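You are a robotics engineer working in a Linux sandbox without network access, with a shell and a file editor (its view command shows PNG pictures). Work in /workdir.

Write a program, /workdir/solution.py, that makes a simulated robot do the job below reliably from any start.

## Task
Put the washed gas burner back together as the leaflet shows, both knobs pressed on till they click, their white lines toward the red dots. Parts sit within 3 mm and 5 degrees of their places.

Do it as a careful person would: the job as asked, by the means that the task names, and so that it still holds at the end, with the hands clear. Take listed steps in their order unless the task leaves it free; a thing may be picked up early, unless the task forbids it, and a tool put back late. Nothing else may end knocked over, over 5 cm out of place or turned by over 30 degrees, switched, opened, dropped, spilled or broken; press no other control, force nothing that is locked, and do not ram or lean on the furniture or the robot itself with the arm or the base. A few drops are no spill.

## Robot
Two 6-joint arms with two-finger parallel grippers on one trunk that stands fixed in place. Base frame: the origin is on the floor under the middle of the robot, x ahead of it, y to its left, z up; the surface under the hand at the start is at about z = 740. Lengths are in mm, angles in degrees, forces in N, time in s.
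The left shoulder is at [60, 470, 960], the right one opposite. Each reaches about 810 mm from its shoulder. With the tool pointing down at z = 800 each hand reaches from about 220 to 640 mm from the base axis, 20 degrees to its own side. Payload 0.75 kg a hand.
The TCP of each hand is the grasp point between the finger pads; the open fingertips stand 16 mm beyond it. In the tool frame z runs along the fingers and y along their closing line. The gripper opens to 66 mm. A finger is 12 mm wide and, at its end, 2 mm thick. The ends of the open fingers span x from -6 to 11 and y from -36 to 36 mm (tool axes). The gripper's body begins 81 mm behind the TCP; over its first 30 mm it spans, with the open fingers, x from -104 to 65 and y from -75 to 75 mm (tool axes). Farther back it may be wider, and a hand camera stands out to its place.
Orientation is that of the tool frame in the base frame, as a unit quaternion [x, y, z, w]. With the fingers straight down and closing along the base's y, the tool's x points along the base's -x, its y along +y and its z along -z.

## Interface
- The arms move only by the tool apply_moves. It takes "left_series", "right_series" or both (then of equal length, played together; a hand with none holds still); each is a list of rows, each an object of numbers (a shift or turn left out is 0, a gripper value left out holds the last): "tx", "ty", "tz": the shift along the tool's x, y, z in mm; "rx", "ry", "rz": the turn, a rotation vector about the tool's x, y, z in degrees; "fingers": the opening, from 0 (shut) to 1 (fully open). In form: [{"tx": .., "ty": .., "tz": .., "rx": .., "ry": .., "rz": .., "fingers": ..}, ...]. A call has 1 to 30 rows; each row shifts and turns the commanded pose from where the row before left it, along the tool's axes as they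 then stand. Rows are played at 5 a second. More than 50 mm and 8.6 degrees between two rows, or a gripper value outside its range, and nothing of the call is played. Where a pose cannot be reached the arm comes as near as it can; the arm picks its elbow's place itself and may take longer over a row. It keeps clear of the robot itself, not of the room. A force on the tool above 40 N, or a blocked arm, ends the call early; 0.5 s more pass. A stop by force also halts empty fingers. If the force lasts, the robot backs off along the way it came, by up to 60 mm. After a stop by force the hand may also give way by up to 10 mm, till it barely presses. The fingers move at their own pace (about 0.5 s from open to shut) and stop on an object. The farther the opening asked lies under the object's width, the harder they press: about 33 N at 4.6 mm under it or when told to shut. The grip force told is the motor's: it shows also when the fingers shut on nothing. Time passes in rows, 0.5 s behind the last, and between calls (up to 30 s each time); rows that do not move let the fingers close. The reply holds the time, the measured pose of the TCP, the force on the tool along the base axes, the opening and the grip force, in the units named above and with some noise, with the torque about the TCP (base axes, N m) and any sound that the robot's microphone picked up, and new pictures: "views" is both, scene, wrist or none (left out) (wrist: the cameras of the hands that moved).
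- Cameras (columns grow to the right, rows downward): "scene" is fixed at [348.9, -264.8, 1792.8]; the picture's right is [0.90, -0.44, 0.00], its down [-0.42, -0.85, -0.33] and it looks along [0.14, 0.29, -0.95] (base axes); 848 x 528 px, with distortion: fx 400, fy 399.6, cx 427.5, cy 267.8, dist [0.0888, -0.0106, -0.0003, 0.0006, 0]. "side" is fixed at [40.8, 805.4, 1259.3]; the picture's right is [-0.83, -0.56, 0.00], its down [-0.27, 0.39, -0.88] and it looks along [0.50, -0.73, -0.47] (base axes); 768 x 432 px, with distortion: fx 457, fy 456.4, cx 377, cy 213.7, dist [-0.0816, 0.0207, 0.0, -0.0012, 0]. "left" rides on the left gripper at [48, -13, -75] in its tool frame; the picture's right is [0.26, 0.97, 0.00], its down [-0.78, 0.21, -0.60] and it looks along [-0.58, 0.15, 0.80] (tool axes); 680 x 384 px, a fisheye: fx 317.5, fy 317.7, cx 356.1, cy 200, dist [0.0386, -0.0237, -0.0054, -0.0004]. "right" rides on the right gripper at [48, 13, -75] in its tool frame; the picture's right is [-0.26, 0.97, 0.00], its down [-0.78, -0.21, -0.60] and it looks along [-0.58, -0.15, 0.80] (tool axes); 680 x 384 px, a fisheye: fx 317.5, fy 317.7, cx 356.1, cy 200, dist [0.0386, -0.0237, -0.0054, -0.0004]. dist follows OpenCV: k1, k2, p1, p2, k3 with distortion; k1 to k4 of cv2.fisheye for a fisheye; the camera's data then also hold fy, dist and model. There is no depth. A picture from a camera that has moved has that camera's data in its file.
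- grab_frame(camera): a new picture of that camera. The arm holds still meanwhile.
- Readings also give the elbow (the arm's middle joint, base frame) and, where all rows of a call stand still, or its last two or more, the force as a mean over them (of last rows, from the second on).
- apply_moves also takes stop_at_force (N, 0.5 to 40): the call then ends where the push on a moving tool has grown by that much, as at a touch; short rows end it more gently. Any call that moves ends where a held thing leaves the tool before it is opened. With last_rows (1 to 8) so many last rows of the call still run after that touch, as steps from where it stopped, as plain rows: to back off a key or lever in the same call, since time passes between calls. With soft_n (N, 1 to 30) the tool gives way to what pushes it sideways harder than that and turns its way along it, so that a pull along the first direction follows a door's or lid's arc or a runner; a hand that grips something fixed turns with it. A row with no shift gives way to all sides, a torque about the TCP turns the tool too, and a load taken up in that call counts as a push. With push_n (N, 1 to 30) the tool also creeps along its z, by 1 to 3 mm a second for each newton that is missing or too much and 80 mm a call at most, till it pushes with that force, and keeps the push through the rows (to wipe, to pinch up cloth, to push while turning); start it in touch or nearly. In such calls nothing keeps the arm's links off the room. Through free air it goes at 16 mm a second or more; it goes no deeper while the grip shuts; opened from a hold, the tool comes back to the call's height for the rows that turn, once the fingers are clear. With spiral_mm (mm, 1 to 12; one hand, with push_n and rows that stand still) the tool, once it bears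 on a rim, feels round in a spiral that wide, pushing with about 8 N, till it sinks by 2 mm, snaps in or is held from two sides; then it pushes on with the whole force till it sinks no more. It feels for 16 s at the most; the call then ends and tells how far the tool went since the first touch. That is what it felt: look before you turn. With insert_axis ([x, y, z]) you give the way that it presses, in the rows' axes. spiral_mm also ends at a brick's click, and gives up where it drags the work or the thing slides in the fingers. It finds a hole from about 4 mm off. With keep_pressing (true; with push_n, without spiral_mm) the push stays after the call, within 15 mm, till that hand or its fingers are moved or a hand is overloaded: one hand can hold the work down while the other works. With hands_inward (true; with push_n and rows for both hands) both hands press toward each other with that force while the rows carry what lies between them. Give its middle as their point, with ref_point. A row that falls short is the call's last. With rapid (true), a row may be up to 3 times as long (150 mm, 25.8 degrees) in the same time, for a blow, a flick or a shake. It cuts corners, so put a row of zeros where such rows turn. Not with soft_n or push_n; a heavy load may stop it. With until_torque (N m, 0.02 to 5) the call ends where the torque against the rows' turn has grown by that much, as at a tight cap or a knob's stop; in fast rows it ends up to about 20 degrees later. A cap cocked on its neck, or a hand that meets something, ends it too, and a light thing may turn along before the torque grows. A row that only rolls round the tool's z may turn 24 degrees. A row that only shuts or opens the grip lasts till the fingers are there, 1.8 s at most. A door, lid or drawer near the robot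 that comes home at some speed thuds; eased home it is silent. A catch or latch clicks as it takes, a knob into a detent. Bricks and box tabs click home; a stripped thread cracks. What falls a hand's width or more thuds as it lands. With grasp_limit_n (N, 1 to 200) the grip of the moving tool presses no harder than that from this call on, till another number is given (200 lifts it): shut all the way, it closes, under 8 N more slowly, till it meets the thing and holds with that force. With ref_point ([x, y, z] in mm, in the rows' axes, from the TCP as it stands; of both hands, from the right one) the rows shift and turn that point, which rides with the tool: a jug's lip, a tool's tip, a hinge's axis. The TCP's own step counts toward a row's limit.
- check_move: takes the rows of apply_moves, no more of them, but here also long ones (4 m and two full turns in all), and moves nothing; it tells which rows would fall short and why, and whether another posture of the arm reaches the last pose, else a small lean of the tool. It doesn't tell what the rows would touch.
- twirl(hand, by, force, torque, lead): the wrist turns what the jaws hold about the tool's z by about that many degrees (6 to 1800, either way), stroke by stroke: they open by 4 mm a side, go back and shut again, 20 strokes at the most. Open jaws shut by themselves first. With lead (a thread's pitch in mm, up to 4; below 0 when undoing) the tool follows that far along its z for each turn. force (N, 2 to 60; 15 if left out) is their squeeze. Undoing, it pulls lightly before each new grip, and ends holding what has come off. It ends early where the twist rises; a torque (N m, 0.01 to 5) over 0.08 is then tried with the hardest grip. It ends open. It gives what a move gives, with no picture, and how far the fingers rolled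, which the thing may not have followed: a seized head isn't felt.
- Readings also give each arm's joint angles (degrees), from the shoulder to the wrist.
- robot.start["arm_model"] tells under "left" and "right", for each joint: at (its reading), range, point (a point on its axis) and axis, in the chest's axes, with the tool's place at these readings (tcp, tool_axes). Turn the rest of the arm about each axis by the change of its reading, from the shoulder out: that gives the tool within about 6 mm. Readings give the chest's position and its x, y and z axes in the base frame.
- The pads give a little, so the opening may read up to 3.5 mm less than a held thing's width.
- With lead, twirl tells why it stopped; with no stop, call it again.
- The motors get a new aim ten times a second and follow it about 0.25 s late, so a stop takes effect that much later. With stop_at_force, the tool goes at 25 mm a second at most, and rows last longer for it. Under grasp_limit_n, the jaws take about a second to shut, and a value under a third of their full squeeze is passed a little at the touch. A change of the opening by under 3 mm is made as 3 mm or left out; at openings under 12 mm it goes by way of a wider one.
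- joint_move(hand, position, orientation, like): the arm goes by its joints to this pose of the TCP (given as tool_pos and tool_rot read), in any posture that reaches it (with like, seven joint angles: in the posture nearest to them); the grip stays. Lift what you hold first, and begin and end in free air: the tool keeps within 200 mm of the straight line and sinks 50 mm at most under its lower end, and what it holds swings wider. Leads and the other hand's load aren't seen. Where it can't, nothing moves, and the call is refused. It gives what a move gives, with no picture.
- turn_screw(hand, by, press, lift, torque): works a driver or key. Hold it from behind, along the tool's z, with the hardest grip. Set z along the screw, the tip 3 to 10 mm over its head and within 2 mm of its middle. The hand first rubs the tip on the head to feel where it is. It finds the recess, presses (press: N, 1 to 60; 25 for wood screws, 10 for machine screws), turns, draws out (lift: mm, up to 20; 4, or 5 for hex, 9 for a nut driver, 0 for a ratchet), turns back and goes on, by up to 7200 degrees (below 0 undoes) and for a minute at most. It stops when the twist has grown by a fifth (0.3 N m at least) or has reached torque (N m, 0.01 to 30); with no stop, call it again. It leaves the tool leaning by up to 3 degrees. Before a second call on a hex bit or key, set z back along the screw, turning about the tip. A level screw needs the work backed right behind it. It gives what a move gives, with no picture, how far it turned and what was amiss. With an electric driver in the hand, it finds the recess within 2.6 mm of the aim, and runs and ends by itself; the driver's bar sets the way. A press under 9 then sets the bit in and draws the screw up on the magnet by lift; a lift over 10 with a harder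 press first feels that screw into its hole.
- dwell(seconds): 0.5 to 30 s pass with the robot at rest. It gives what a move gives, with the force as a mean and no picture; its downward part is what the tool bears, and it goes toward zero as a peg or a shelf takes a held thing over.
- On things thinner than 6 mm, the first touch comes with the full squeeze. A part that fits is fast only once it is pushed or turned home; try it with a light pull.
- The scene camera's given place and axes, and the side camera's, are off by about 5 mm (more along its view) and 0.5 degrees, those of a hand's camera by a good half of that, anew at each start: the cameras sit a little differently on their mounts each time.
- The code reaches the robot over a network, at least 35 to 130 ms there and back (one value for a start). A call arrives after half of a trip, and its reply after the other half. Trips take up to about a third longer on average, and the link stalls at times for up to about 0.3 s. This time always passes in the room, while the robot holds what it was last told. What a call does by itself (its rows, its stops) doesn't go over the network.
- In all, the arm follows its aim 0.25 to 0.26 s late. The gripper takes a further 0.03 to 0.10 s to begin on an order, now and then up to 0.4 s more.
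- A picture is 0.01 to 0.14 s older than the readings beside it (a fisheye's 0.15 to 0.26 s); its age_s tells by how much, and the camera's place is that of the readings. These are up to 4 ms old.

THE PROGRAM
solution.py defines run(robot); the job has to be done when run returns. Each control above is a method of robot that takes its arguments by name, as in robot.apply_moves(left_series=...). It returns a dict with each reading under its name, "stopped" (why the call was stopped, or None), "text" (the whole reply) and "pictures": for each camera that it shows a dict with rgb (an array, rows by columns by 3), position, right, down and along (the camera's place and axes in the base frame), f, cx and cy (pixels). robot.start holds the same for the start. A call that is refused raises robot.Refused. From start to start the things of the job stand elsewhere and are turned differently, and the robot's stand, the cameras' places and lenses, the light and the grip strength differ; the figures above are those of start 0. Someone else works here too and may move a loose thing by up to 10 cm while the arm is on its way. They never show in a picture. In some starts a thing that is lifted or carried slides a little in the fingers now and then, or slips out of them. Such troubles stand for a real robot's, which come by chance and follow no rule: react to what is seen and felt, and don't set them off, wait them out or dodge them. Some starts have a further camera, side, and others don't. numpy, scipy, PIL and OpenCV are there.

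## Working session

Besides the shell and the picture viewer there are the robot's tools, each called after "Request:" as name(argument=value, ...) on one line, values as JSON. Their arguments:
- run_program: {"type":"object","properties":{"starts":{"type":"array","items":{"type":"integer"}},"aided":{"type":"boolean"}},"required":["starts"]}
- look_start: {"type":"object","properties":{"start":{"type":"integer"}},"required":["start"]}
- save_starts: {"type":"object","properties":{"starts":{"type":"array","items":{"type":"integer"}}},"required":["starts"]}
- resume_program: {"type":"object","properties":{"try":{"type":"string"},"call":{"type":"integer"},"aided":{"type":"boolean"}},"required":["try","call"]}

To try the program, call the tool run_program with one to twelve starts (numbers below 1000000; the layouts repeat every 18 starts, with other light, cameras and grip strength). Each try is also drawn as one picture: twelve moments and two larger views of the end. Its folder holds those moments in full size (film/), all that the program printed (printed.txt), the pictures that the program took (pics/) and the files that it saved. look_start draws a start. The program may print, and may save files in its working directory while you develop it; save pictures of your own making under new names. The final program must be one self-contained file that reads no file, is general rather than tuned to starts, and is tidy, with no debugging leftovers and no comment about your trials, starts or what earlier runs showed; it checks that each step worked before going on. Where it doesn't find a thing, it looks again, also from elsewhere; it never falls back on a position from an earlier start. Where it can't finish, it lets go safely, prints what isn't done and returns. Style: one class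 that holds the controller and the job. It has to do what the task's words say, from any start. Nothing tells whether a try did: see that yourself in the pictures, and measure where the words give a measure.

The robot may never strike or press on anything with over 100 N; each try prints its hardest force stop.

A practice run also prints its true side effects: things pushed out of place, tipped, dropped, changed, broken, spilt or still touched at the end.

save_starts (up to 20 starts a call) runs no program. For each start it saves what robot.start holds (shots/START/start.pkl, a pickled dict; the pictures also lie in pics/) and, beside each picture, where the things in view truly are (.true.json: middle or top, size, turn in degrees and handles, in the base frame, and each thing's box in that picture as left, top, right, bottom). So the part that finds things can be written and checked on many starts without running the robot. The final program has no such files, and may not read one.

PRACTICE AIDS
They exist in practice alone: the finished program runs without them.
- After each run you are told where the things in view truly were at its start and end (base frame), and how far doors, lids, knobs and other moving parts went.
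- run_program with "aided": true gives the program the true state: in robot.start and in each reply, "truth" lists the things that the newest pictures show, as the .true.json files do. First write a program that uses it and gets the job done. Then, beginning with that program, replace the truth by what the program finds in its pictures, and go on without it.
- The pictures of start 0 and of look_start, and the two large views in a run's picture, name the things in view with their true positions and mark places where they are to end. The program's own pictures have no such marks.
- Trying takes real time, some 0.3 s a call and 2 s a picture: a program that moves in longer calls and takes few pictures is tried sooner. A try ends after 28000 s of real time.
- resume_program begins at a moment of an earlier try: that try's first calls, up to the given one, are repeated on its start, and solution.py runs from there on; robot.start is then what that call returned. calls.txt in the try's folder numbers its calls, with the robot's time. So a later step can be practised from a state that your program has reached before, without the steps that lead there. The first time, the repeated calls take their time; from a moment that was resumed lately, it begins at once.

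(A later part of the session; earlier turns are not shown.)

```bash
cd /workdir && cat src/a_geometry.py src/b_shapes.py
```

```text
"""Puts the washed gas burner back together in the order of its leaflet.

Lengths are in mm and angles in degrees. A pose is a 4 x 4 matrix, a twist is a shift followed by
a rotation vector, and the covariance of a pose is that of a twist in the thing's own axes.
Things are found and measured by laying the outlines of their shapes on the edges in a picture.
"""
from itertools import product
from types import SimpleNamespace as Record

import cv2
import numpy as np
from scipy.spatial import cKDTree
from scipy.spatial.transform import Rotation

# ------------------------------------------------------------------------------------------ poses


def shift(*xyz):
    xyz = np.asarray(xyz[0] if len(xyz) == 1 else xyz, float)
    pose = np.tile(np.eye(4), xyz.shape[:-1] + (1, 1))
    pose[..., :3, 3] = xyz
    return pose


def turn(axis, degrees):
    angle = np.radians(degrees)
    i, j = {'x': (1, 2), 'y': (2, 0), 'z': (0, 1)}[axis]
    pose = np.tile(np.eye(4), np.shape(angle) + (1, 1))
    pose[..., i, i] = pose[..., j, j] = np.cos(angle)
    pose[..., j, i], pose[..., i, j] = np.sin(angle), -np.sin(angle)
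    return pose


def twist(vector):
    vector = np.asarray(vector, float)
    pose = shift(vector[..., :3])
    pose[..., :3, :3] = Rotation.from_rotvec(vector[..., 3:], degrees=True).as_matrix()
    return pose


def untwist(pose):
    spin = Rotation.from_matrix(pose[..., :3, :3]).as_rotvec(degrees=True)
    return np.concatenate([pose[..., :3, 3], spin], -1)


def between(first, second):
    """The second pose in the axes of the first."""
    return np.linalg.inv(first) @ second


def apply(pose, points):
    """Points (n x 3) carried by one pose or by each of many."""
    return points @ np.swapaxes(pose[..., :3, :3], -1, -2) + pose[..., None, :3, 3]


def spread(sigmas, frame=np.eye(4)):
    """Covariance of a pose that is uncertain along and about the axes of a frame given in it."""
    carry = untwist(frame @ twist(1e-4 * np.diag(sigmas)) @ np.linalg.inv(frame)) / 1e-4
    return carry.T @ carry


def unit(vectors):
    return vectors / (np.linalg.norm(vectors, axis=-1, keepdims=True) + 1e-12)


def ramp(value, low, high):
    return np.clip((value - low) / (high - low), 0, 1)


def tilt(pose):
    return np.degrees(np.arccos(np.clip(pose[..., 2, 2], -1, 1)))


def heading(pose):
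    return np.degrees(np.arctan2(pose[1, 0] - pose[0, 1], pose[0, 0] + pose[1, 1]))


def pointing(yaw, lean):
    """A tool that points down, its camera at the rear, leaning forward along that yaw."""
    return turn('z', yaw) @ turn('y', 180 - np.asarray(lean, float))


# ------------------------------------------------------------------------------------------- arms

SHOULDERS = {'left': np.array([60., 470, 960]), 'right': np.array([60., -470, 960])}
JOINT_SIGNS = {'left': np.array([-1, 1, 1, -1, 1, -1]), 'right': np.ones(6)}
UPPER_ARM, ELBOW_OFFSET, FOREARM, HAND_LENGTH = 300, 59.55, 300, 199.8
LOWEST_JOINTS = np.array([-120, -70, 23, -115, 14, -168])
HIGHEST_JOINTS = np.array([120, 66, 155, 115, 122, 168])
JOINT_PLAY = np.array([0.15, 0.75, 0.35, 0.08, 0.15, 0.08])   # lag by friction, to either side

# The hand in the tool's axes. A finger's sections are z, x from, x to, y from and y to (outward
# from half the opening); the boxes of the body are x from, x to, half of y, z from and z to.
FINGER = np.array([(-84, -36, 29, 8, 28), (-57, -28, 25, 6.5, 27), (-49, -24.6, 26.8, 6, 27),
                   (-44, -23, 25.4, 5.6, 27), (-41, -22, 22, 5.4, 27), (-40, -21.6, 21, 5.3, 21.6),
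                   (16.2, -2.5, 8.1, 0, 2)])
HAND_BODY = np.array([(-35, 32, 75, -112, -74), (40, 64, 26, -100, -60),
                      (-104, -35, 26, -130, -82), (-42, 42, 40, -240, -110)])
PAD = shift(3, 0, 9)   # the place on the fingers that is laid against a part


def forward(hand, joints):
    q = np.moveaxis(joints, -1, 0)
    return (shift(SHOULDERS[hand]) @ turn('z', q[0]) @ turn('y', q[1])
            @ shift(ELBOW_OFFSET, 0, UPPER_ARM) @ turn('y', q[2]) @ shift(0, 0, FOREARM)
            @ turn('z', q[3]) @ turn('y', q[4]) @ turn('z', q[5]) @ shift(0, 0, HAND_LENGTH))


def backward(hand, tool):
    """Joint angles for tool poses; beyond reach the elbow comes out straight."""
    wrist = tool[..., :3, 3] - HAND_LENGTH * tool[..., :3, 2] - SHOULDERS[hand]
    x, y, z = np.moveaxis(wrist, -1, 0)
    upper, bend = np.hypot(UPPER_ARM, ELBOW_OFFSET), np.arctan2(ELBOW_OFFSET, UPPER_ARM)
    span = np.clip(np.linalg.norm(wrist, axis=-1), 50, upper + FOREARM - 1e-6)
    rise = np.arccos((upper ** 2 + span ** 2 - FOREARM ** 2) / (2 * upper * span))
    fold = np.arccos((span ** 2 - upper ** 2 - FOREARM ** 2) / (2 * upper * FOREARM))
    arm = np.degrees([np.arctan2(y, x), np.arctan2(np.hypot(x, y), z) - rise - bend, fold + bend])
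    rest = between(turn('z', arm[0]) @ turn('y', arm[1] + arm[2]), tool)
    return np.stack([*arm, np.degrees(np.arctan2(rest[..., 1, 2], rest[..., 0, 2])), tilt(rest),
                     np.degrees(np.arctan2(rest[..., 2, 1], -rest[..., 2, 0]))], -1)


def jacobian(hand, joints, point=np.zeros(3)):
    """How a point that rides with the tool moves with each joint, in mm a degree."""
    moved = apply(forward(hand, joints + 1e-3 * np.vstack([np.zeros(6), np.eye(6)])), point[None])
    return (moved[1:, 0] - moved[0]).T / 1e-3


def strain(joints):
    """How awkward a posture is; infinite where the arm cannot take it."""
    margin = np.minimum(joints - LOWEST_JOINTS, HIGHEST_JOINTS - joints)
    cost = (ramp(margin, 14, 0) ** 2).sum(-1) + 2 * ramp(joints[..., 2], 70, 30) ** 2
    cost += (joints[..., 3] / 90) ** 2 + 0.3 * (joints[..., 5] / 150) ** 2
    return np.where(margin.min(-1) > 0, cost, np.inf)


def clearance(tools, points, inner, outer, load=None):
    """The least gap between the points and the hand at each tool pose.

    The fingers count at all openings from inner to outer. A load is the pose of a held part in
    the tool's axes and the two corners of the box that it fills.
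    """
    centres = tools[:, :3, 3]
    near = np.all((points > centres.min(0) - 170) & (points < centres.max(0) + 170), 1)
    local = apply(np.linalg.inv(tools), np.vstack([points[near], (0, 0, 0)])).astype(np.float32)
    x, y, z = local[..., 0], np.abs(local[..., 1]), local[..., 2]
    x0, x1, _, y1 = (np.interp(z, FINGER[:, 0], column) for column in FINGER.T[1:])
    gap = np.maximum.reduce([x0 - x, x - x1, inner / 2 - y, y - y1 - outer / 2,
                             z - FINGER[-1, 0], FINGER[0, 0] - z])
    for x0, x1, half, z0, z1 in HAND_BODY:
        gap = np.minimum(gap, np.maximum.reduce([x0 - x, x - x1, y - half, z0 - z, z - z1]))
    if load is not None:
        pose, low, high = load
        own = apply(np.linalg.inv(pose), local)
        gap = np.minimum(gap, np.maximum(low - own, own - high).max(-1))
    return gap.min(1)


def hand_corners(opening):
    """The corners of the hand in the tool's axes, those of the fingertips last."""
    body = [(x, side * half, z) for x0, x1, half, z0, z1 in HAND_BODY
            for x, side, z in product((x0, x1), (1, -1), (z0, z1))]
    fingers = [(x, side * (opening / 2 + y1), z) for z, x0, x1, _, y1 in FINGER
               for x, side in product((x0, x1), (1, -1))]
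    return np.array(body + fingers)


# ----------------------------------------------------------------------------------------- shapes


def solid(rings, look, closed=False):
    """A mesh of quads through a stack of rings of points; look names its colour, if it counts."""
    count, size, _ = rings.shape
    i, j = np.mgrid[:count if closed else count - 1, :size]
    up, on = (i + 1) % count * size, (j + 1) % size
    quads = np.stack([i * size + j, i * size + on, up + on, up + j], -1).reshape(-1, 4)
    points = rings.reshape(-1, 3)
    corners = points[quads]
    normals = unit(np.cross(corners[:, 2] - corners[:, 0], corners[:, 3] - corners[:, 1]))
    faces = {(a, b): face for face, quad in enumerate(quads.tolist())
             for a, b in zip(quad, quad[1:] + quad[:1])}
    edges = [(a, b, face, faces[b, a]) for (a, b), face in faces.items()
             if a < b and (b, a) in faces]
    return Record(points=points, quads=quads, normals=normals, edges=np.array(edges), look=look)


def lathe(profile, look, at=(0, 0, 0), sides=32, hollow=False):
    """A round solid; its profile (radius, height) runs outward, up and inward again."""
    if not hollow:
        profile = [(1e-3, profile[0][1]), *profile, (1e-3, profile[-1][1])]
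    radius, height = np.array(profile, float).T[..., None]
    angle = np.arange(sides) * 2 * np.pi / sides
    radius = radius * (1 + (np.pi / sides) ** 2 / 3)
    rings = np.stack([radius * np.cos(angle), radius * np.sin(angle), height + 0 * angle], -1)
    return solid(rings + at, look, hollow)


def slab(sections, half, look, pose=np.eye(4)):
    """A plate in the x-z plane; each section is a left and a right corner (x, z), bottom first."""
    rings = np.array([[(a, -half, b), (c, -half, d), (c, half, d), (a, half, b)]
                      for a, b, c, d in sections], float)
    ends = [ring.mean(0) + 1e-3 * (ring - ring.mean(0)) for ring in rings[[0, -1]]]
    return solid(apply(pose, np.array([ends[0], *rings, ends[1]])), look)


def box(x0, x1, half, z0, z1, look, pose=np.eye(4)):
    return slab([(x0, z0, x1, z0), (x0, z1, x1, z1)], half, look, pose)


def dot(radius, at, look):
    return lathe([(radius, 0.1), (radius, 0.12)], look, at, 16)


def cloud(shape, spacing=6):
    """Points spread over the faces of a shape."""
    patches = []
    for mesh in shape:
        for a, b, c, d in mesh.points[mesh.quads]:
            u, v = (np.linspace(0, 1, int(max(map(np.linalg.norm, sides)) / spacing * 1.5) + 2)
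                    for sides in ((b - a, c - d), (d - a, c - b)))
            low, high = a + u[:, None] * (b - a), d + u[:, None] * (c - d)
            patches.append((low + v[:, None, None] * (high - low)).reshape(-1, 3))
    points = np.vstack(patches)
    points = points[np.argsort(-points[:, 2] - 0.1 * np.hypot(*points.T[:2]))]
    return points[np.unique(np.round(points / spacing), axis=0, return_index=True)[1]]


def hand_points(opening):
    """Points spread over the hand, in the tool's axes."""
    z, x0, x1, y0, y1 = FINGER.T + opening / 2 * np.array([0, 0, 0, 1, 1])[:, None]
    rings = np.array([(x0, y0, z), (x1, y0, z), (x1, y1, z), (x0, y1, z)]).transpose(2, 0, 1)
    finger = cloud([solid(rings, None)], 8)
    return np.vstack([finger, finger * (1, -1, 1), cloud([box(*row, None) for row in HAND_BODY], 22)])


def holds(width, room, contact, leans, yaws=(0,), toll=0.0):
    """Ways to hold a part, one for each lean and yaw about a contact frame in the part's axes.

    The room is left beside the part as the fingers come; the toll counts against fitting it so.
    """
    return [Record(width=width, opening=width + 2 * room, toll=toll,
                   tool=contact @ pointing(yaw, lean) @ np.linalg.inv(PAD))
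            for yaw in yaws for lean in leans]


def kind(name, shape, ways, entry, spins=range(0, 360, 15), keyed=False, marks=None, turns=(0,)):
    """A kind of part.

    Its grasps are tool poses in its axes: a row for each way to hold it, a column for each spin
    about its axis. The entry is how far above its seat it can first touch, and a keyed part has
    to sit at one heading. The marks are what is scanned for, at each of the turns.
    """
    points, spins = cloud(shape, 4), turn('z', np.array(spins))
    for way in ways:
        x, y, z = (apply(np.linalg.inv(way.tool), points) - PAD[:3, 3]).T
        way.approach = max(32, 20 - z[(np.abs(x) < 20) & (np.abs(y) < way.opening / 2 + 9)].min())
    return Record(name=name, shape=shape, points=cloud(shape), skin=cKDTree(points),
                  low=points.min(0), high=points.max(0), holds=ways, spins=spins,
                  grasps=np.array([spins @ way.tool for way in ways]), entry=entry, keyed=keyed,
                  marks=marks or shape, turns=turns)


TABLE = 740.0          # heights in the robot's frame
TRAY_FLOOR = 744.0
PLATE = 810.0

# The base's axes start in the middle of the burner, on the plate; x leads away from the knobs.
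SOCKETS = [turn('z', angle) @ shift(98, 0, 0) for angle in (315, 225, 45, 135)]
NOZZLES = [shift(0, y, 20.2) for y in (-15, 15)]
SPINDLES = [shift(-138, y, 0) for y in (-55, 55)]
BASE_BODY = [box(-170, 110, 115, -62, 0, None)]
BASE = [lathe([(35, 0), (35, 13.7), (32, 14), (32, 20.2)], None),
        *(box(-13.25, 13.25, 7.8, 0, 17.35, 'dark', at) for at in SOCKETS),
        *(lathe([(3.7, 0), (3.7, 10.7), (3.1, 11.3)], 'brass', at[:3, 3], 16) for at in NOZZLES),
        *(lathe([(2.85, 0), (2.85, 13.1), (2.25, 13.7)], 'brass', at[:3, 3], 16)
          for at in SPINDLES),
        *(dot(3.7, at[:3, 3] + (28, 0, 0), 'red') for at in SPINDLES),
        *(dot(1.7, (at @ turn('z', angle) @ shift(28.1, 0, 0))[:3, 3], 'dark')
          for at in SPINDLES for angle in (90, 135))]
GAS_INLET = [box(110, 135, 9, -50, -30, None, shift(0, -70, 0))]
HOLDER = [box(-14, 14, 8.5, 0, 18.5, None)]
TRAY = [box(-165, 165, 135, 0, 12, 'cream')]
TRAY_RIM = [*(box(x - 3, x + 3, 135, 11, 13, None) for x in (-162, 162)),
            *(box(-165, 165, 3, 11, 13, None, shift(0, y, 0)) for y in (-132, 132))]
LEAFLET = [box(0, 2, 212, 0, 300, 'white', turn('y', 29.5))]
ROBOT_STAND = [box(175, 190, 590, 780, 848, None)]

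LEANS = (-50, -35, -20, -10, 0, 10, 20, 28, 35, 42, 48, 54)
FLAT_LEANS = (-110, -90, -75, -62, 62, 75, 90, 110)

BOWL = kind('drip bowl',
            [lathe([(35.5, 0), (62.7, 0), (75, 15.6), (75, 17), (73, 17), (61.7, 2.4),
                    (35.5, 2.4)], 'dark', sides=48, hollow=True)],
            holds(2, 4.5, shift(0, 70.2, 11.5) @ turn('x', -28), (-15, 0, 15), (0, 180)),
            entry=20.2)
TUBE = kind('mixer tube',
            [lathe([(7.2, 0), (7.9, 0.7), (7.9, 21.3), (7.2, 22), (5.5, 22), (4.2, 20.5)], 'brass',
                   sides=24), dot(4.2, (0, 0, 20.5), 'dark')],
            holds(15.8, 6, shift(0, 0, 15.5), LEANS), entry=11.3)
HEAD_DOTS = [dot(3.7, turn('z', angle)[:3, 0] * 41.3 + (0, 0, 35.3), 'dark')
             for angle in range(0, 360, 60)]
HEAD = kind('burner head',
            [lathe([(32.8, 0), (32.8, 34.7), (50, 34.7), (50, 35.3), (33, 35.3), (33, 40), (32, 41),
                    (30, 41), (29, 40), (29, 35.3), (12.1, 35.3), (12.1, 52.1), (11.2, 53)],
                   'steel', sides=40), *HEAD_DOTS],
            holds(24.2, 6, shift(0, 0, 49), LEANS), entry=30, marks=HEAD_DOTS, turns=range(0, 60, 6))
RING = kind('flame ring',
            [lathe([(33.3, 0), (51, 0), (51, 7.7), (46.9, 12.5), (33.3, 12.5)], 'brass', sides=48,
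                   hollow=True)],
            holds(17.7, 5, shift(0, 42.15, 11), LEANS, (0, 180)), entry=6)
CROWN = kind('burner crown', [lathe([(19, 0), (19, 25.2), (18.2, 26)], 'brass')],
             holds(38, 5, shift(0, 0, 20), LEANS), entry=17.7)
CAP = kind('burner cap',
           [lathe([(11.2, 0), (11.2, 7.9), (20.5, 7.9), (22, 9.4), (22, 14.3), (20.3, 16)],
                  'dark')],
           holds(44, 6, shift(0, 0, 13), LEANS), entry=8)
PRONG = kind('pan prong',
             [slab([(-10, 0, 10, 0), (-10, 73.4, 10, 73.4), (-10, 73.41, 10, 87.8),
                    (-10, 73.42, 4.6, 93), (-10.01, 73.43, -10, 92.2), (-56, 80.7, -56, 89.6)],
                   4.35, 'dark')],
             [*holds(8.7, 8, shift(0, 0, 42), LEANS + FLAT_LEANS, (180,)),
              *holds(8.7, 8, shift(0, 0, 42), LEANS + FLAT_LEANS, toll=3),
              *holds(8.7, 8, shift(-1, 0, 81), LEANS + FLAT_LEANS, (0, 180), toll=5),
              *holds(8.7, 8, shift(-34, 0, 85), LEANS + FLAT_LEANS, (0, 180), toll=np.inf),
              *holds(20, 7, shift(0, 0, 40), (-50, -44, -38, 44, 50, 56) + FLAT_LEANS, (90, 270), 1),
              *holds(20, 7, shift(0, 0, 58), (-110, -90, -75, -62, 75, 90, 110), (90, 270), 4)],
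             entry=17.4, spins=(0,), keyed=True, turns=range(-102, -77, 6))
KNOB = kind('knob',
            [lathe([(19, 0), (19, 3.9), (15.5, 4.9), (15, 21.1), (13.6, 24)], 'dark'),
             box(0.2, 13.6, 1.6, 24, 24.15, 'white')],
            holds(30.5, 6, shift(0, 0, 14), LEANS), entry=13.7, keyed=True, turns=range(0, 360, 20))
```

```bash
cd /workdir && cat src/c_vision.py
```

```text
# ----------------------------------------------------------------------------------------- vision


def camera_pose(shot):
    pose = shift(shot['position'])
    left, _, right = np.linalg.svd(np.array([shot['right'], shot['down'], shot['along']]).T)
    pose[:3, :3] = left @ right
    return pose


def develop(shot, pose):
    """A picture ready for measuring, with its colours balanced and the camera's pose."""
    rgb = shot['rgb'].astype(np.float32)
    plain = rgb[(rgb.min(2) > 25) & (rgb.max(2) < 245)][::7]
    rgb /= np.median(plain / plain.mean(1, keepdims=True), 0)
    rgb = cv2.GaussianBlur(rgb, (0, 0), 0.6)
    free = np.zeros(rgb.shape[:2], np.uint8)
    free[4:-4, 4:-4] = 1
    fisheye = shot.get('model') == 'fisheye'
    if fisheye:
        rows, columns = np.indices(free.shape)
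        free[np.hypot(columns - shot['cx'], rows - shot['cy']) > shot['f']] = 0
    return Record(rgb=rgb, tones=tones(rgb), free=free, pose=pose, fisheye=fisheye,
                  focal=np.array([shot['f'], shot.get('fy', shot['f'])]),
                  centre=np.array([shot['cx'], shot['cy']]),
                  bend=[float(k) for k in shot.get('dist', np.zeros(5))])


def tones(rgb):
    """For each look, a measure that is high on things of that look."""
    red, green, blue = np.moveaxis(rgb, -1, 0)
    total = np.maximum(red + green + blue, 0) + 45
    brass = 3 * (0.6 * red + 0.4 * green - blue) / total
    dark = -np.log(total + 30) - np.minimum(brass, 0.35)
    cream = 3 * np.minimum(brass, 0.4)
    return dict(dark=dark, white=-dark, brass=brass, cream=cream, steel=-cream,
                red=4 * (red - green) / total)


def project(picture, points):
    """The pixels of points that are given in the camera's axes."""
    x, y, z = np.moveaxis(points, -1, 0)
    k = picture.bend
    if picture.fisheye:
        radius = np.sqrt(x * x + y * y) + 1e-9
        angle = np.arctan2(radius, z)
        s = angle * angle
        scale = angle * (1 + s * (k[0] + s * (k[1] + s * (k[2] + s * k[3])))) / radius
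        u, v = x * scale, y * scale
    else:
        z = np.maximum(z, 1)
        x, y = x / z, y / z
        s = np.minimum(x * x + y * y, 2.5)
        scale = 1 + s * (k[0] + s * (k[1] + s * k[4]))
        u = x * scale + 2 * k[2] * x * y + k[3] * (s + 2 * x * x)
        v = y * scale + 2 * k[3] * x * y + k[2] * (s + 2 * y * y)
    return np.stack([u, v], -1) * picture.focal + picture.centre


def pixel(image, uv):
    column, row = np.moveaxis((uv + 0.5).astype(np.int32), -1, 0)
    return image[np.clip(row, 0, image.shape[0] - 1), np.clip(column, 0, image.shape[1] - 1)]


def mask_fingers(picture, mount, opening):
    """Takes what the fingers cover out of a hand's picture."""
    covered = np.zeros_like(picture.free)
    levels = np.union1d(FINGER[:, 0], np.arange(-70, 16, 14))
    sections = np.array([np.interp(levels, FINGER[:, 0], column) for column in FINGER.T]).T
    for side, k, part in product((1, -1), range(len(levels) - 1), range(4)):
        corners = [(x, side * (opening / 2 + y0 + (y1 - y0) * share / 4), z)
                   for z, x0, x1, y0, y1 in sections[k:k + 2]
                   for x, share in product((x0, x1), (part, part + 1))]
        uv = project(picture, apply(np.linalg.inv(mount), np.array(corners)))
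        cv2.fillConvexPoly(covered, cv2.convexHull(np.round(uv).astype(np.int32)), 1)
    picture.free[cv2.dilate(covered, np.ones((7, 7), np.uint8)) > 0] = 0


def hides(mesh, eye, points, slack=0.0):
    """Which of the points the mesh hides from the eye."""
    corners, rays = mesh.points - eye, points - eye
    middle = corners.mean(0)
    radius = np.linalg.norm(corners - middle, axis=1).max()
    near = np.linalg.norm(np.cross(unit(rays), middle), axis=1) < radius
    if near.any():
        depth = np.sum(mesh.normals * corners[mesh.quads[:, 0]], 1)
        quads, rays = corners[mesh.quads[depth < 0]], rays[near]
        walls = np.cross(quads, np.roll(quads, -1, 1))
        hit = rays @ mesh.normals[depth < 0].T < depth[depth < 0] - slack
        for k in range(4):
            hit &= rays @ walls[:, k].T <= 0
        near[near] = hit.any(1)
    return near


def outline(picture, shape, pose, spacing=3.0, others=()):
    """Points on the outline of a shape at a pose, with the way outward at each of them.

    The others are pairs of a shape and its pose. Points that they hide are left out, and so are
    those that have something of the same look behind them.
    """
    eye, step = between(pose, picture.pose)[:3, 3], spacing / picture.focal[0]
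    found = []
    for index, mesh in enumerate(shape):
        if mesh.look:
            front = np.sum(mesh.normals * (eye - mesh.points[mesh.quads[:, 0]]), 1) > 0
            edges = mesh.edges[front[mesh.edges[:, 2]] != front[mesh.edges[:, 3]]]
            a, b = mesh.points[np.where(front[edges[:, 2:3]], edges[:, :2], edges[:, 1::-1]).T]
            lengths = np.linalg.norm(unit(a - eye) - unit(b - eye), axis=1)
            ends = np.cumsum(lengths)
            along = np.arange(step / 2, lengths.sum(), step)
            k = np.minimum(np.searchsorted(ends, along), len(ends) - 1)
            points = b[k] + (a - b)[k] * ((ends[k] - along) / lengths[k])[:, None]
            found.append((points, unit(np.cross((b - a)[k], eye - points)), np.full(len(k), index)))
    points, outward, meshes = map(np.concatenate, zip(*found))
    looks = np.array([str(mesh.look) for mesh in shape])[meshes]
    grain = np.linalg.norm(points - eye, axis=1)[:, None] / picture.focal[0]
    keep = np.ones(len(points), bool)
    for things, at, margins in [(shape, pose, (1.2,)), *((*other, (1.2, 5)) for other in others)]:
        into = between(at, pose)
        own_eye = apply(into, eye[None])[0]
        for mesh, margin in product(things, margins):
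            alike = (looks == mesh.look)[:, None]
            if margin < 2 or alike.any():
                rays = apply(into, points + outward * grain * margin) - own_eye
                keep &= ~hides(mesh, own_eye, own_eye + rays * np.where(alike, 3, 1), 0.3)
    return Record(points=points[keep], outward=outward[keep], meshes=meshes[keep],
                  looks=looks[keep])


def subset(samples, keep):
    return Record(**{name: values[keep] for name, values in vars(samples).items()})


def contrast(picture, samples, poses, probe):
    """How each outline point stands out at each of many poses, from -1 to 1; NaN where unseen."""
    views = between(picture.pose, poses)
    inner, outer = (project(picture, apply(views, samples.points + way * samples.outward))
                    for way in (-probe, probe))
    result = np.zeros(inner.shape[:2], np.float32)
    for look in set(samples.looks):
        own, tone = samples.looks == look, picture.tones[look]
        result[:, own] = pixel(tone, inner[:, own]) - pixel(tone, outer[:, own])
    seen = pixel(picture.free, inner) & pixel(picture.free, outer)
    return np.where(seen, np.clip(result / 0.35, -1, 1), np.nan)


def agreement(contrasts):
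    """The mean contrast of an outline, lowered where much of it is unseen."""
    seen = np.isfinite(contrasts).sum(1)
    return np.nansum(contrasts, 1) / (0.7 * seen + 0.3 * contrasts.shape[1] + 1e-9)


def nearest_edges(picture, uv, normals, looks, reach):
    """How far along each normal the fitting edge lies, in pixels, and how strong it is."""
    offsets = np.arange(-reach - 3, reach + 3.01, 0.25)
    lines = (uv[:, None] + normals[:, None] * offsets[:, None]).astype(np.float32)
    across = (normals[:, None, ::-1] * (0.8, -0.8)).astype(np.float32)
    rgb = sum(cv2.remap(picture.rgb, lines + k * across, None, cv2.INTER_CUBIC)
              for k in (-1, 0, 1)) / 3
    tone, offsets = tones(rgb), offsets[10:-10]

    def at(values, k):
        return values[:, 10 + k:values.shape[1] - 10 + k]

    def drop(look):
        return at(tone[look], -5) - at(tone[look], 5)

    slope = np.linalg.norm(at(rgb, -3) - at(rgb, 3), axis=2)
    slope /= 0.577 * rgb.sum(2).mean(1, keepdims=True) + 25
    behind, inside = at(tone['brass'], 7), np.maximum(at(tone['brass'], -5), at(tone['brass'], -10))
    gates = dict(dark=0.25 + 0.75 * ramp(drop('dark'), -0.03, 0.08),
                 brass=ramp(behind, 0.65, 0.35) * (0.3 + 0.7 * ramp(inside - behind, 0, 0.2)),
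                 red=ramp(drop('red'), 0, 0.16), white=ramp(drop('white'), 0, 0.2),
                 cream=0.5 + 0.5 * ramp(drop('cream'), -0.06, 0.18),
                 steel=0.5 + 0.5 * ramp(drop('steel'), -0.06, 0.18))
    gate = sum(values * (looks == look)[:, None] for look, values in gates.items())
    merit = np.sqrt(np.minimum(slope, 0.35)) * gate * np.exp(-0.5 * (offsets / reach) ** 2)
    merit = merit[:, 1:-1] * (slope[:, 1:-1] >= slope[:, :-2]) * (slope[:, 1:-1] > slope[:, 2:])
    i, j = np.arange(len(uv)), merit.argmax(1) + 1
    before, peak, after = slope[i, j - 1], slope[i, j], slope[i, j + 1]
    fine = np.clip(0.5 * (before - after) / (before - 2 * peak + after - 1e-9), -1, 1)
    return offsets[j] + 0.25 * fine, peak * gate[i, j] * (merit.max(1) > 0)


def flow(picture, pose, points):
    """The pixels of a thing's points, and how they move with each component of a twist."""
    poses = between(picture.pose, pose) @ twist(1e-2 * np.vstack([np.zeros(6), np.eye(6)]))
    uv = project(picture, apply(poses, points))
    return uv[0], np.moveaxis(uv[1:] - uv[0], 0, -1) / 1e-2


def fit(picture, shape, expected, cov, start=None, others=(), reaches=(5, 3, 2, 1.5)):
    """The pose that best agrees both with the picture and with what was expected.

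    The quality is the share of the visible outline that lies on an edge.
    """
    pose, prior = expected if start is None else start, np.linalg.inv(cov)
    for reach in reaches:
        samples = outline(picture, shape, pose, others=others)
        uv, motion = flow(picture, pose, samples.points)
        keep = pixel(picture.free, uv) > 0
        if keep.sum() < 8:
            return Record(pose=expected, cov=cov, quality=0.0, count=0)
        samples, uv, motion = subset(samples, keep), uv[keep], motion[keep]
        sight = samples.points - between(pose, picture.pose)[:3, 3]
        tangents = unit((motion[..., :3] @ np.cross(sight, samples.outward)[..., None])[..., 0])
        normals = tangents[:, ::-1] * (1, -1)
        rates = (normals[:, None] @ motion)[:, 0]
        way = np.sign(np.sum(rates[:, :3] * samples.outward, 1))[:, None]
        normals, rates = normals * way, rates * way
        offsets, strength = nearest_edges(picture, uv, normals, samples.looks, reach)
        step, away = np.zeros(6), untwist(between(expected, pose))
        for _ in range(6):
            misses = offsets - rates @ step
            weights = ramp(strength, 0.03, 0.15) / (1 + (misses / (0.3 * reach)) ** 2) ** 2
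            info = rates.T @ (rates * weights[:, None])
            step = np.linalg.solve(info + prior, rates.T @ (weights * offsets) - prior @ away)
        pose = pose @ twist(step)
    misses = offsets - rates @ step
    good = (np.abs(misses) < 1) & (strength > 0.05)
    return Record(pose=pose, cov=np.linalg.inv(info + prior), quality=good.mean(), count=len(good),
                  info=info, pull=rates.T @ (weights * misses), uv=uv + normals * (rates @ step)[:, None], good=good)


def match_marks(picture, shape, expected, cov, start, others=()):
    """Moves a pose so that each separate mark of the shape lands on its match nearby."""
    pose, prior = start, np.linalg.inv(cov)
    for span in (14, 7):
        samples = outline(picture, shape, pose, 2, others)
        uv, motion = flow(picture, pose, samples.points)
        normals = 1.5 * unit((motion[..., :3] @ samples.outward[..., None])[..., 0])
        moves = np.array(list(product(range(-span, span + 1), repeat=2)))
        marks = []
        for mesh in set(samples.meshes):
            own = (samples.meshes == mesh) & (pixel(picture.free, uv) > 0)
            if own.sum() >= 8 and np.linalg.norm(normals[own].mean(0)) < 0.5:
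                tone, moved = picture.tones[shape[mesh].look], uv[own] + moves[:, None]
                steps = pixel(tone, moved - normals[own]) - pixel(tone, moved + normals[own])
                merit = np.clip(steps, -0.3, 0.3).mean(1)
                if merit.max() > 0.08:
                    marks.append(np.r_[samples.points[own].mean(0), moves[merit.argmax()]])
        if len(marks) < 2:
            break
        centres, moves = np.hsplit(np.array(marks), [3])
        seen = flow(picture, pose, centres)[0] + moves
        for scale in (10, 8, 6, 4, 3, 2, 2):
            uv, motion = flow(picture, pose, centres)
            rates = motion.reshape(-1, 6)
            weights = np.repeat(1 / (1 + np.sum((seen - uv) ** 2, 1) / scale ** 2), 2)
            pull = rates.T @ (weights * (seen - uv).ravel()) - prior @ untwist(between(expected, pose))
            pose = pose @ twist(np.linalg.solve(rates.T @ (rates * weights[:, None]) + prior, pull))
    return pose


def scan(picture, shape, stances, centre, extent, step, count=4):
    """The best places for a shape within a rectangle, as pairs of agreement and pose.

    A stance is the shape's pose at x = y = 0, which gives its height and how it is turned.
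    """
    axes = (np.arange(c - e, c + e + 1, step) for c, e in zip(centre, extent))
    spots = np.stack(np.meshgrid(*axes, [stances[0][2, 3]]), -1).reshape(-1, 3)
    uv = project(picture, apply(np.linalg.inv(picture.pose), spots))
    spots = spots[np.all((uv > -30) & (uv < np.array(picture.free.shape[::-1]) + 30), 1)]
    cells = np.round(unit(spots - picture.pose[:3, 3]) / 0.2) @ (1, 100, 0)
    size = np.ptp(np.vstack([mesh.points for mesh in shape]), axis=0).max()
    found = []
    for cell, stance in product(np.unique(cells), stances):
        poses = shift(spots[cells == cell] * (1, 1, 0)) @ stance
        middle = shift(*spots[cells == cell].mean(0)[:2], 0) @ stance
        grain = np.linalg.norm((middle - picture.pose)[:3, 3]) / picture.focal[0]
        samples = outline(picture, shape, middle, max(1.5, size / grain / 80))
        probe = max(0.8 * step, 1.2 * grain)
        for used, kept in ((11, max(40, len(poses) // 12)), (90, 12)):
            some = subset(samples, np.s_[::len(samples.points) // used + 1])
            merit = agreement(contrast(picture, some, poses, probe))
            best = np.argsort(-merit)[:kept]
            poses = poses[best]
        found += zip(merit[best], poses)
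    places = []
    for merit, pose in sorted(found, key=lambda place: -place[0])[:400]:
        if all(np.linalg.norm((pose - other)[:2, 3]) > 0.4 * size for _, other in places):
            places.append((merit, pose))
    return places[:count]




def hunt(picture, shape, expected, cov, others=(), tries=3):
    """Like fit, for a thing that may be far off: starts from the best of many poses drawn by cov."""
    random = np.random.default_rng(0)
    draws = random.multivariate_normal(np.zeros(6), cov, 3000)
    samples = outline(picture, shape, expected, 2, others)
    samples = subset(samples, np.s_[::len(samples.points) // 150 + 1])
    size = np.ptp(shape[0].points, axis=0).max()
    for share, kept in ((0.35, 60), (0.15, 60), (0, tries)):
        merit = agreement(contrast(picture, samples, expected @ twist(draws), 0.5 + share * size / 8))
        draws = draws[np.argsort(-merit)[:kept]]
        if share:
            draws = np.repeat(draws, 25, 0) + share * random.multivariate_normal(np.zeros(6), cov, 25 * kept)
    results = [fit(picture, shape, expected, cov, start, others)
               for start in [expected, *(expected @ twist(draws))]]
    return max(results, key=lambda result: result.quality * result.count ** 0.25)
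```

```bash
cd /workdir && sed -n 1,400p src/d_job.py
```

```text
# -------------------------------------------------------------------------------------------- job

ROW = ('tx', 'ty', 'tz', 'rx', 'ry', 'rz')
FULL_OPENING = 66.0
HOVER = 14             # the gap under a part at the last look before it goes in
REGRASP = 4.0          # what one more grasp costs in a plan
MEETING = shift(380, 0, 1070)   # where a part goes from hand to hand
STANDOFF = 80          # how far from their grasps the hands start and end that
SIDES = {'left': 1, 'right': -1}
PARKED = {'left': shift(290, 620, 1010) @ pointing(30, 0),
          'right': shift(290, -620, 1010) @ pointing(-30, 0)}

# What is calibrated: for each arm six joint offsets and the twist of its camera, then the base.
ARM_SIGMAS = [1, 1, 1, 3, 3, 3, 2.5, 2.5, 4, 0.35, 0.35, 0.35]
BASE_SIGMAS = [25, 25, 0.7, 5]
VIEW_SIGMAS = [0.3, 0.3, 0.3, 0.08, 0.08, 0.08]   # what is left unexplained in each picture

BODY_POINTS = cloud(BASE_BODY + GAS_INLET, 10)
BASE_POINTS = np.vstack([cloud(BASE, 5), BODY_POINTS[BODY_POINTS[:, 2] > -45]])
RIM_POINTS, HOLDER_POINTS = cloud(TRAY_RIM), cloud(HOLDER)
LEAFLET_POINTS, STAND_POINTS = cloud(LEAFLET, 20), cloud(ROBOT_STAND, 20)


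STEPS = [(BOWL, np.eye(4)), *((TUBE, at) for at in NOZZLES), (HEAD, shift(0, 0, 12)),
         (RING, shift(0, 0, 47.3)), (CROWN, shift(0, 0, 47.3)), (CAP, shift(0, 0, 66)),
         *((PRONG, at) for at in SOCKETS), *((KNOB, at) for at in SPINDLES)]


class Setback(Exception):
    """A step did not work out."""


class BurnerJob:
    """Calibrates both arms on the burner's base, then fits the parts one by one."""

    def __init__(self, robot):
        self.robot = robot
        self.arms = [self._new_arm(name, first) for name, first in (('left', 0), ('right', 12))]
        self.state = np.zeros(28)
        self.cov = np.diag(np.array(2 * ARM_SIGMAS + BASE_SIGMAS, float) ** 2)
        self.prior, self.views = None, []
        self.scene_fix = {}
        self.trays, self.holders, self.leaflet = [], [], None
        self.parts, self.pass_tables = [], {}

    def _new_arm(self, name, first):
        start = self.robot.start
        arm = Record(name=name, joint_slots=np.s_[first:first + 6],
                     camera_slots=np.s_[first + 6:first + 12], middle=np.zeros(6), held=None,
                     adrift=False)
        self._read(arm, start)
        arm.command = arm.joints
        arm.mount = between(forward(name, arm.joints), camera_pose(start['pictures'][name]))
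        return arm

    # ---------------------------------------------------------------------------------- the robot

    @staticmethod
    def _read(arm, reply):
        """Takes over the joint angles, sharpened by the finer reading of the tool's place."""
        arm.angles = list(reply[arm.name + '_joint angles'])
        joints = np.delete(arm.angles, 2) * JOINT_SIGNS[arm.name]
        rates = jacobian(arm.name, joints)
        miss = reply[arm.name + '_tool_pos'] - forward(arm.name, joints)[:3, 3]
        arm.joints = joints + rates.T @ np.linalg.solve(rates @ rates.T + 6 * np.eye(3), miss)
        arm.opening = reply[arm.name + '_opening']

    def _tool(self, arm, joints=None):
        joints = arm.joints if joints is None else joints
        return forward(arm.name, joints + self.state[arm.joint_slots])

    def _joints(self, arm, tool):
        return backward(arm.name, tool) - self.state[arm.joint_slots]

    def _mount(self, arm):
        return arm.mount @ twist(self.state[arm.camera_slots])

    def _play(self, arm, commands, opening=None, rest=1, **options):
        """Sends the arm through these joint commands. Returns the last reply."""
        chain = [arm.command]
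        for command in commands:
            step = untwist(between(*forward(arm.name, np.array([chain[-1], command]))))
            pieces = int(max(np.linalg.norm(step[:3]) / 46, np.linalg.norm(step[3:]) / 8)) + 1
            chain += list(np.linspace(chain[-1], command, pieces + 1)[1:])
        chain = np.array(chain + [chain[-1]] * rest)
        poses = forward(arm.name, chain)
        rows = [dict(zip(ROW, step)) for step in untwist(between(poses[:-1], poses[1:])).tolist()]
        if opening is not None:
            rows[0]['fingers'] = float(np.clip(opening / FULL_OPENING, 0, 1))
        for first in range(0, len(rows), 30):
            reply = self.robot.apply_moves(**{arm.name + '_series': rows[first:first + 30]}, **options)
            self._read(arm, reply)
            if reply['stopped'] or 'out of reach' in reply['text']:
                arm.command = arm.joints
                raise Setback(f'the {arm.name} arm was stopped ({reply["stopped"] or "out of reach"})')
        arm.command = chain[-1]
        return reply

    def _follow(self, arm, path, opening=None, free=True):
        """Moves along a path of joint angles, with each command led ahead by the joint's friction."""
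        path = np.vstack([arm.joints, path])
        steps = untwist(between(*(forward(arm.name, ends) for ends in (path[:-1], path[1:]))))
        length = np.r_[0, np.cumsum(np.maximum(np.linalg.norm(steps[:, :3], axis=1) / 36,
                                               np.linalg.norm(steps[:, 3:], axis=1) / 7) + 1e-9)]
        eased = 1 - np.cos(np.linspace(0, np.pi, int(1.57 * length[-1] + 0.8) + 2))
        path = np.array([np.interp(eased / 2 * length[-1], length, q) for q in path.T]).T
        lag, way, commands = arm.command - arm.joints, np.zeros(6), []
        last = path[0]
        for k in range(1, len(path)):
            ahead = path[min(k + 2, len(path) - 1)] - path[k - 1]
            turning = (np.abs(ahead) > 0.025) & (np.sign(ahead) != way)
            last = np.where(turning, path[k - 1], last)
            way = np.where(turning, np.sign(ahead), way)
            lag = np.where(turning, arm.middle + way * JOINT_PLAY, lag)
            commands += [path[0] + lag, path[1] + lag] if k == 1 else [path[k] + lag]
        self._play(arm, commands, opening)
        say('   move', arm.name, len(commands), 'miss', (self._tool(arm) - self._tool(arm, path[-1]))[:3, 3], 'dq', arm.joints - path[-1], 'mid', arm.middle)  #D
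        if arm.adrift:
            self._command(arm, arm.command)
        elif free:
            lag = arm.command - arm.joints
            stuck = np.clip(arm.middle, lag - JOINT_PLAY, lag + JOINT_PLAY)
            arm.middle = np.where((arm.joints - last) * way > 0.08, lag - way * JOINT_PLAY, stuck)

    def _command(self, arm, joints):
        """Sets the command outright, which makes it known exactly again."""
        goal = forward(arm.name, joints)
        spin = Rotation.from_matrix(goal[:3, :3]).as_quat()
        try:
            reply = self.robot.joint_move(hand=arm.name, position=goal[:3, 3].tolist(),
                                          orientation=spin.tolist(), like=arm.angles)
        except self.robot.Refused:
            return
        self._read(arm, reply)
        arm.command, arm.adrift = arm.joints if reply['stopped'] else joints, False

    def _straight(self, arm, start, goal):
        """Joint angles along the straight way between two tool poses."""
        step = untwist(between(start, goal))
        return self._joints(arm, start @ twist(np.linspace(0, 1, 9)[1:, None] * step))

    def _move(self, arm, goal, opening=None, free=True):
        self._follow(arm, self._straight(arm, self._tool(arm), goal), opening, free)

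    def _settle(self, arm, goal, point, within):
        """Brings a point that rides with the tool to its goal, sideways within so many mm."""
        for _ in range(6):
            miss = (apply(goal, point[None]) - apply(self._tool(arm), point[None]))[0]
            if abs(miss[2]) > 1.2 + within or np.hypot(*miss[:2]) > 3:
                self._move(arm, goal)
            elif np.hypot(*miss[:2]) > within:
                rates = jacobian(arm.name, arm.joints + self.state[arm.joint_slots], point)
                share = np.array([0.4, 0, 0, 0.4, 1, 0])
                step = share * (np.linalg.pinv(rates[:2] * share) @ miss[:2])
                self._follow(arm, arm.joints + np.clip(step, -1, 1))
            else:
                break
        say('settled', _, miss)  #D
        return (apply(goal, point[None]) - apply(self._tool(arm), point[None]))[0]

    def _descend(self, arm, target, entry, press):
        """Lowers the held part onto its target till the command is so many mm past where it bears.

        Returns whether it was heard to snap in.
        """
        point, stalled = arm.held.grip[:3, 3], 0
        for _ in range(40):
            tool = self._tool(arm)
            left = apply(tool, point[None])[0] - target
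            step = self._joints(arm, shift(0, 0, -3) @ tool) - arm.joints
            if left[2] > entry - 4:
                rates = jacobian(arm.name, arm.joints + self.state[arm.joint_slots], point)
                share = np.array([0.6, 0, 0, 0.5, 1, 0])
                step -= 0.8 * share * (np.linalg.pinv(rates[:2] * share) @ np.clip(left[:2], -2, 2))
            reply = self._play(arm, [arm.command + step], rest=0)
            height = apply(self._tool(arm), point[None])[0, 2] - target[2]
            stalled = max(stalled + 3 - 1.5 * (left[2] - height), 0)
            force = reply[arm.name + '_contact_force'][2]
            say('   down', apply(self._tool(arm), point[None])[0] - target, 'stalled', float(stalled), reply[arm.name + '_contact_force'])  #D
            if 'snap' in reply['text']:
                return True
            if height < -12 or force > 31 or stalled > press + (0 if force > 4 else 7):
                break
        return False

    def _feel(self, arm):
        """Lets the held part feel round for its hole and pushes it in. Returns whether it snapped."""
        down = -self._tool(arm)[2, :3]
        reply = self.robot.apply_moves(**{arm.name + '_series': [dict(tx=0)] * 3}, push_n=10,
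                                       spiral_mm=3, insert_axis=down.tolist())
        self._read(arm, reply)
        arm.command = arm.joints
        if not reply['stopped']:
            arm.adrift = True
            arm.command = self._joints(arm, shift(0, 0, -7) @ self._tool(arm)) + arm.middle
        return 'snap' in reply['text']

    def _raised(self, arm, tool, height):
        """The tool pose lifted to a height, and drawn in as far as its reach then asks."""
        lifted = shift(0, 0, max(height - tool[2, 3], 0)) @ tool
        wrist = lifted[:3, 3] - HAND_LENGTH * lifted[:3, 2] - SHOULDERS[arm.name]
        excess = np.hypot(*wrist[:2]) - np.sqrt(max(597 ** 2 - wrist[2] ** 2, 0))
        return shift(*-unit(wrist[:2]) * max(excess, 0), 0) @ lifted

    def _travel(self, arm, goal, opening=None):
        """Goes up, across and down to a tool pose, high enough to clear everything."""
        start, points = self._tool(arm), self._obstacles(arm.held)
        load = arm.held and (arm.held.grip, arm.held.kind.low, arm.held.kind.high)
        wide = max(arm.opening, opening or 0)
        best = None
        for lift in (0, 25, 50, 80, 120, 170):
            height = max(start[2, 3], goal[2, 3]) + lift
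            up, over = self._raised(arm, start, height), self._raised(arm, goal, height)
            across = np.linspace(self._joints(arm, up), self._joints(arm, over), 24)
            tools = self._tool(arm, across)
            gap = min(clearance(tools, points, 0, wide, load).min(), self._headroom(tools, wide).min())
            if best is None or gap > best[0] + 3:
                best = gap, [self._straight(arm, start, up), across, self._straight(arm, over, goal)]
            if gap > 25:
                break
        path = np.clip(np.vstack(best[1]), LOWEST_JOINTS - 4, HIGHEST_JOINTS + 2)
        self._follow(arm, path, opening)

    def _park(self, arm):
        """Takes the arm out of the way."""
        goal = PARKED[arm.name]
        if np.linalg.norm((forward(arm.name, arm.joints) - goal)[:3, 3]) > 40:
            arm.adrift = arm.adrift or not arm.held
            self._travel(arm, self._tool(arm, backward(arm.name, goal)), None if arm.held else FULL_OPENING)

    def _take_turn(self, arm):
        for other in self.arms:
            if other is not arm:
                self._park(other)

    # ---------------------------------------------------------------------------------- the room

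    @property
    def base(self):
        return shift(self.state[24:27]) @ turn('z', self.state[27])

    def _floor(self, points):
        """The height of what lies under each point: the plate, a tray or the table."""
        heights = np.full(points.shape[:-1], TABLE)
        for pose, mesh, top in [(tray, TRAY[0], TRAY_FLOOR) for tray in self.trays] + [
                (self.base, BASE_BODY[0], PLATE)]:
            own = apply(np.linalg.inv(pose), points)[..., :2]
            inside = (own > mesh.points.min(0)[:2]) & (own < mesh.points.max(0)[:2])
            heights[inside.all(-1)] = top
        return heights + self.state[26] - PLATE

    def _grounded(self, pose):
        return shift(0, 0, self._floor(pose[None, :3, 3])[0] - pose[2, 3]) @ pose

    def _headroom(self, tools, opening):
        """How far the hand stays above the floor; the fingertips may come 8 mm closer."""
        corners = apply(tools, hand_corners(opening))
        heights = corners[..., 2] - self._floor(corners)
        heights[:, -4:] += 8 * (heights[:, -4:] > 0.8)
        return heights.min(1)

    def _obstacles(self, leave_out=None):
        clouds = [STAND_POINTS, apply(self.base, BASE_POINTS)]
        clouds += [apply(tray, RIM_POINTS) for tray in self.trays]
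        clouds += [apply(holder, HOLDER_POINTS) for holder in self.holders]
        clouds += [apply(part.pose, part.kind.points) for part in self.parts
                   if part is not leave_out and part.pose is not None]
        if self.leaflet is not None:
            clouds.append(apply(self.leaflet, LEAFLET_POINTS))
        return np.vstack(clouds)

    def _screens(self, leave_out=None):
        """The shapes that may hide a part, or the base if no part is named."""
        screens = [(part.kind.shape[:1], part.pose) for part in self.parts
                   if part is not leave_out and part.pose is not None]
        if leave_out is not None:
            screens += [(BASE_BODY + BASE[:5], self.base), *((HOLDER, at) for at in self.holders)]
        return screens

    # ----------------------------------------------------------------------------------- looking

    def _look(self, arm):
        shot = self.robot.grab_frame(camera=arm.name)['pictures'][arm.name]
        picture = develop(shot, self._tool(arm) @ self._mount(arm))
        mask_fingers(picture, self._mount(arm), arm.opening)
        picture.arm, picture.joints = arm, arm.joints
        if arm.held:
            arm.held.pose = self._tool(arm) @ arm.held.grip
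        return picture

    def _overview(self, camera='scene'):
        shot = self.robot.grab_frame(camera=camera)['pictures'][camera]
        return develop(shot, self.scene_fix.get(camera, np.eye(4)) @ camera_pose(shot))

    def _viewpoints(self, arm, target, distance, margin=22, aim=0):
        """Tool poses from which the hand's camera faces a point, and how awkward each is."""
        turns = np.array([pointing(yaw, lean) for yaw in range(0, 360, 20)
                          for lean in (-35, -20, -5, 10, 25, 40)])
        sights = (turns @ self._mount(arm) @ turn('x', aim))[:, :3]
        tools = shift(target - distance * sights[..., 2] - sights[..., 3]) @ turns
        costs = strain(self._joints(arm, tools))
        tools, costs = tools[costs < np.inf], costs[costs < np.inf]
        if len(tools):
            gaps = np.minimum(clearance(tools, self._obstacles(), 0, FULL_OPENING),
                              self._headroom(tools, FULL_OPENING))
            tools, costs = tools[gaps > margin], costs[gaps > margin]
        return tools, costs

    def _base_views(self, arm, joints, state):
        """The base's pose in a camera's axes, and how it changes with the calibrated values."""
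        states = state + 1e-3 * np.vstack([np.zeros(28), np.eye(28)])
        cameras = (forward(arm.name, joints + states[:, arm.joint_slots]) @ arm.mount
                   @ twist(states[:, arm.camera_slots]))
        views = between(cameras, shift(states[:, 24:27]) @ turn('z', states[:, 27]))
        return views[0], untwist(between(views[0], views[1:])).T / 1e-3

    def _measure_base(self, picture, search=0):
        """Measures the base in a hand's picture and refines the calibration with it.

        Returns the base's pose as this picture shows it, or None where it does not show it.
        """
        view, rates = self._base_views(picture.arm, picture.joints, self.state)
        noise = spread(VIEW_SIGMAS, np.linalg.inv(view))
        cov, start, screens = rates @ self.cov @ rates.T + noise, None, self._screens()
        if search:
            stances = [shift(0, 0, self.state[26]) @ turn('z', self.state[27] + angle)
                       for angle in range(-9, 10, 3)]
            places = scan(picture, BASE, stances, self.state[24:26], (search, search), 4, 1)
            if not places:
                return None
            start = match_marks(picture, BASE, self.base, cov, places[0][1], screens)
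        result = fit(picture, BASE, self.base, cov, start, screens, (3, 2, 1.5))
        say('base', picture.arm.name, result.quality, result.count, untwist(between(self.base, result.pose)))  #D
        if result.quality < 0.5 or result.count < (120 if search else 25):
            return None
        soften = np.linalg.inv(np.eye(6) + result.info @ noise)
        seen = between(picture.pose, result.pose)
        self.views.append((picture.arm, picture.joints, seen, soften @ result.info, soften @ result.pull))
        self._adjust()
        picture.pose = self._tool(picture.arm, picture.joints) @ self._mount(picture.arm)
        return picture.pose @ seen

    def _adjust(self):
        """Solves for the calibration that best explains all views of the base."""
        first, weight = self.prior
        for _ in range(3):
            info, pull = weight.copy(), weight @ (first - self.state)
            for arm, joints, seen, view_info, view_pull in self.views:
                view, rates = self._base_views(arm, joints, self.state)
                info += rates.T @ view_info @ rates
                pull += rates.T @ (view_info @ untwist(between(view, seen)) + view_pull)
            step = np.linalg.solve(info, pull)
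            self.state = self.state + step
            if np.abs(step).max() < 0.3:
                break
        self.cov = np.linalg.inv(info)

    def _calibrate(self, arm):
        """Looks at the base from well-spread orientations of the hand."""
        self._take_turn(arm)
        used, good = [], 0
        for attempt in range(12):
            target = apply(self.base, np.array([(-55., 0, 0)]))[0]
            distance = (200, 250)[attempt % 2] if good else 270
            tools, costs = self._viewpoints(arm, target, distance, 25 if good > 1 else 45)
            apart = [np.linalg.norm(untwist(between(earlier, tools))[:, 3:], axis=1) for earlier in used]
            if used:
                costs = costs - np.minimum(np.min(apart, 0), 90) / 15
            used.append(tools[costs.argmin()])
            self._travel(arm, used[-1], FULL_OPENING)
            picture = self._look(arm)
            good += self._measure_base(picture, 70 if good < 4 else 0) is not None
            if good == 7:
                return
        raise Setback(f'the {arm.name} camera does not find the base')

    def _measure(self, part, picture):
        """Refines a resting part's pose with a picture. Returns how well the picture shows it."""
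        cov = part.cov + spread([1.5, 1.5, 0.5, 0.2, 0.2, 1])
        result = hunt(picture, part.kind.shape, part.pose, cov, self._screens(part))
        say('measure', part.kind.name, result.quality, result.count, result.pose[:3, 3], heading(result.pose), (result.pose - part.pose)[:3, 3])  #D
        if result.quality > 0.45 and result.count > 20:
            part.pose, part.cov = result.pose, result.cov
            return result.quality
        return 0

    # ----------------------------------------------------------------------------------- finding

    def _find_base(self):
        picture = self._overview()
        stances = [shift(0, 0, PLATE) @ turn('z', angle) for angle in range(-20, 21, 5)]
        merit, pose = scan(picture, BASE, stances, (500, 0), (220, 280), 4, 1)[0]
        pose = fit(picture, BASE, pose, spread([5, 5, 0.01, 0.01, 0.01, 4]), reaches=(3, 2, 1.5)).pose
        self.state[24:] = *pose[:3, 3], heading(pose)
        self.prior = self.state.copy(), np.linalg.inv(self.cov)
        self._find_fixtures(picture)
        return picture

    def _find_fixtures(self, picture):
        x, y = self.state[24:26]
```

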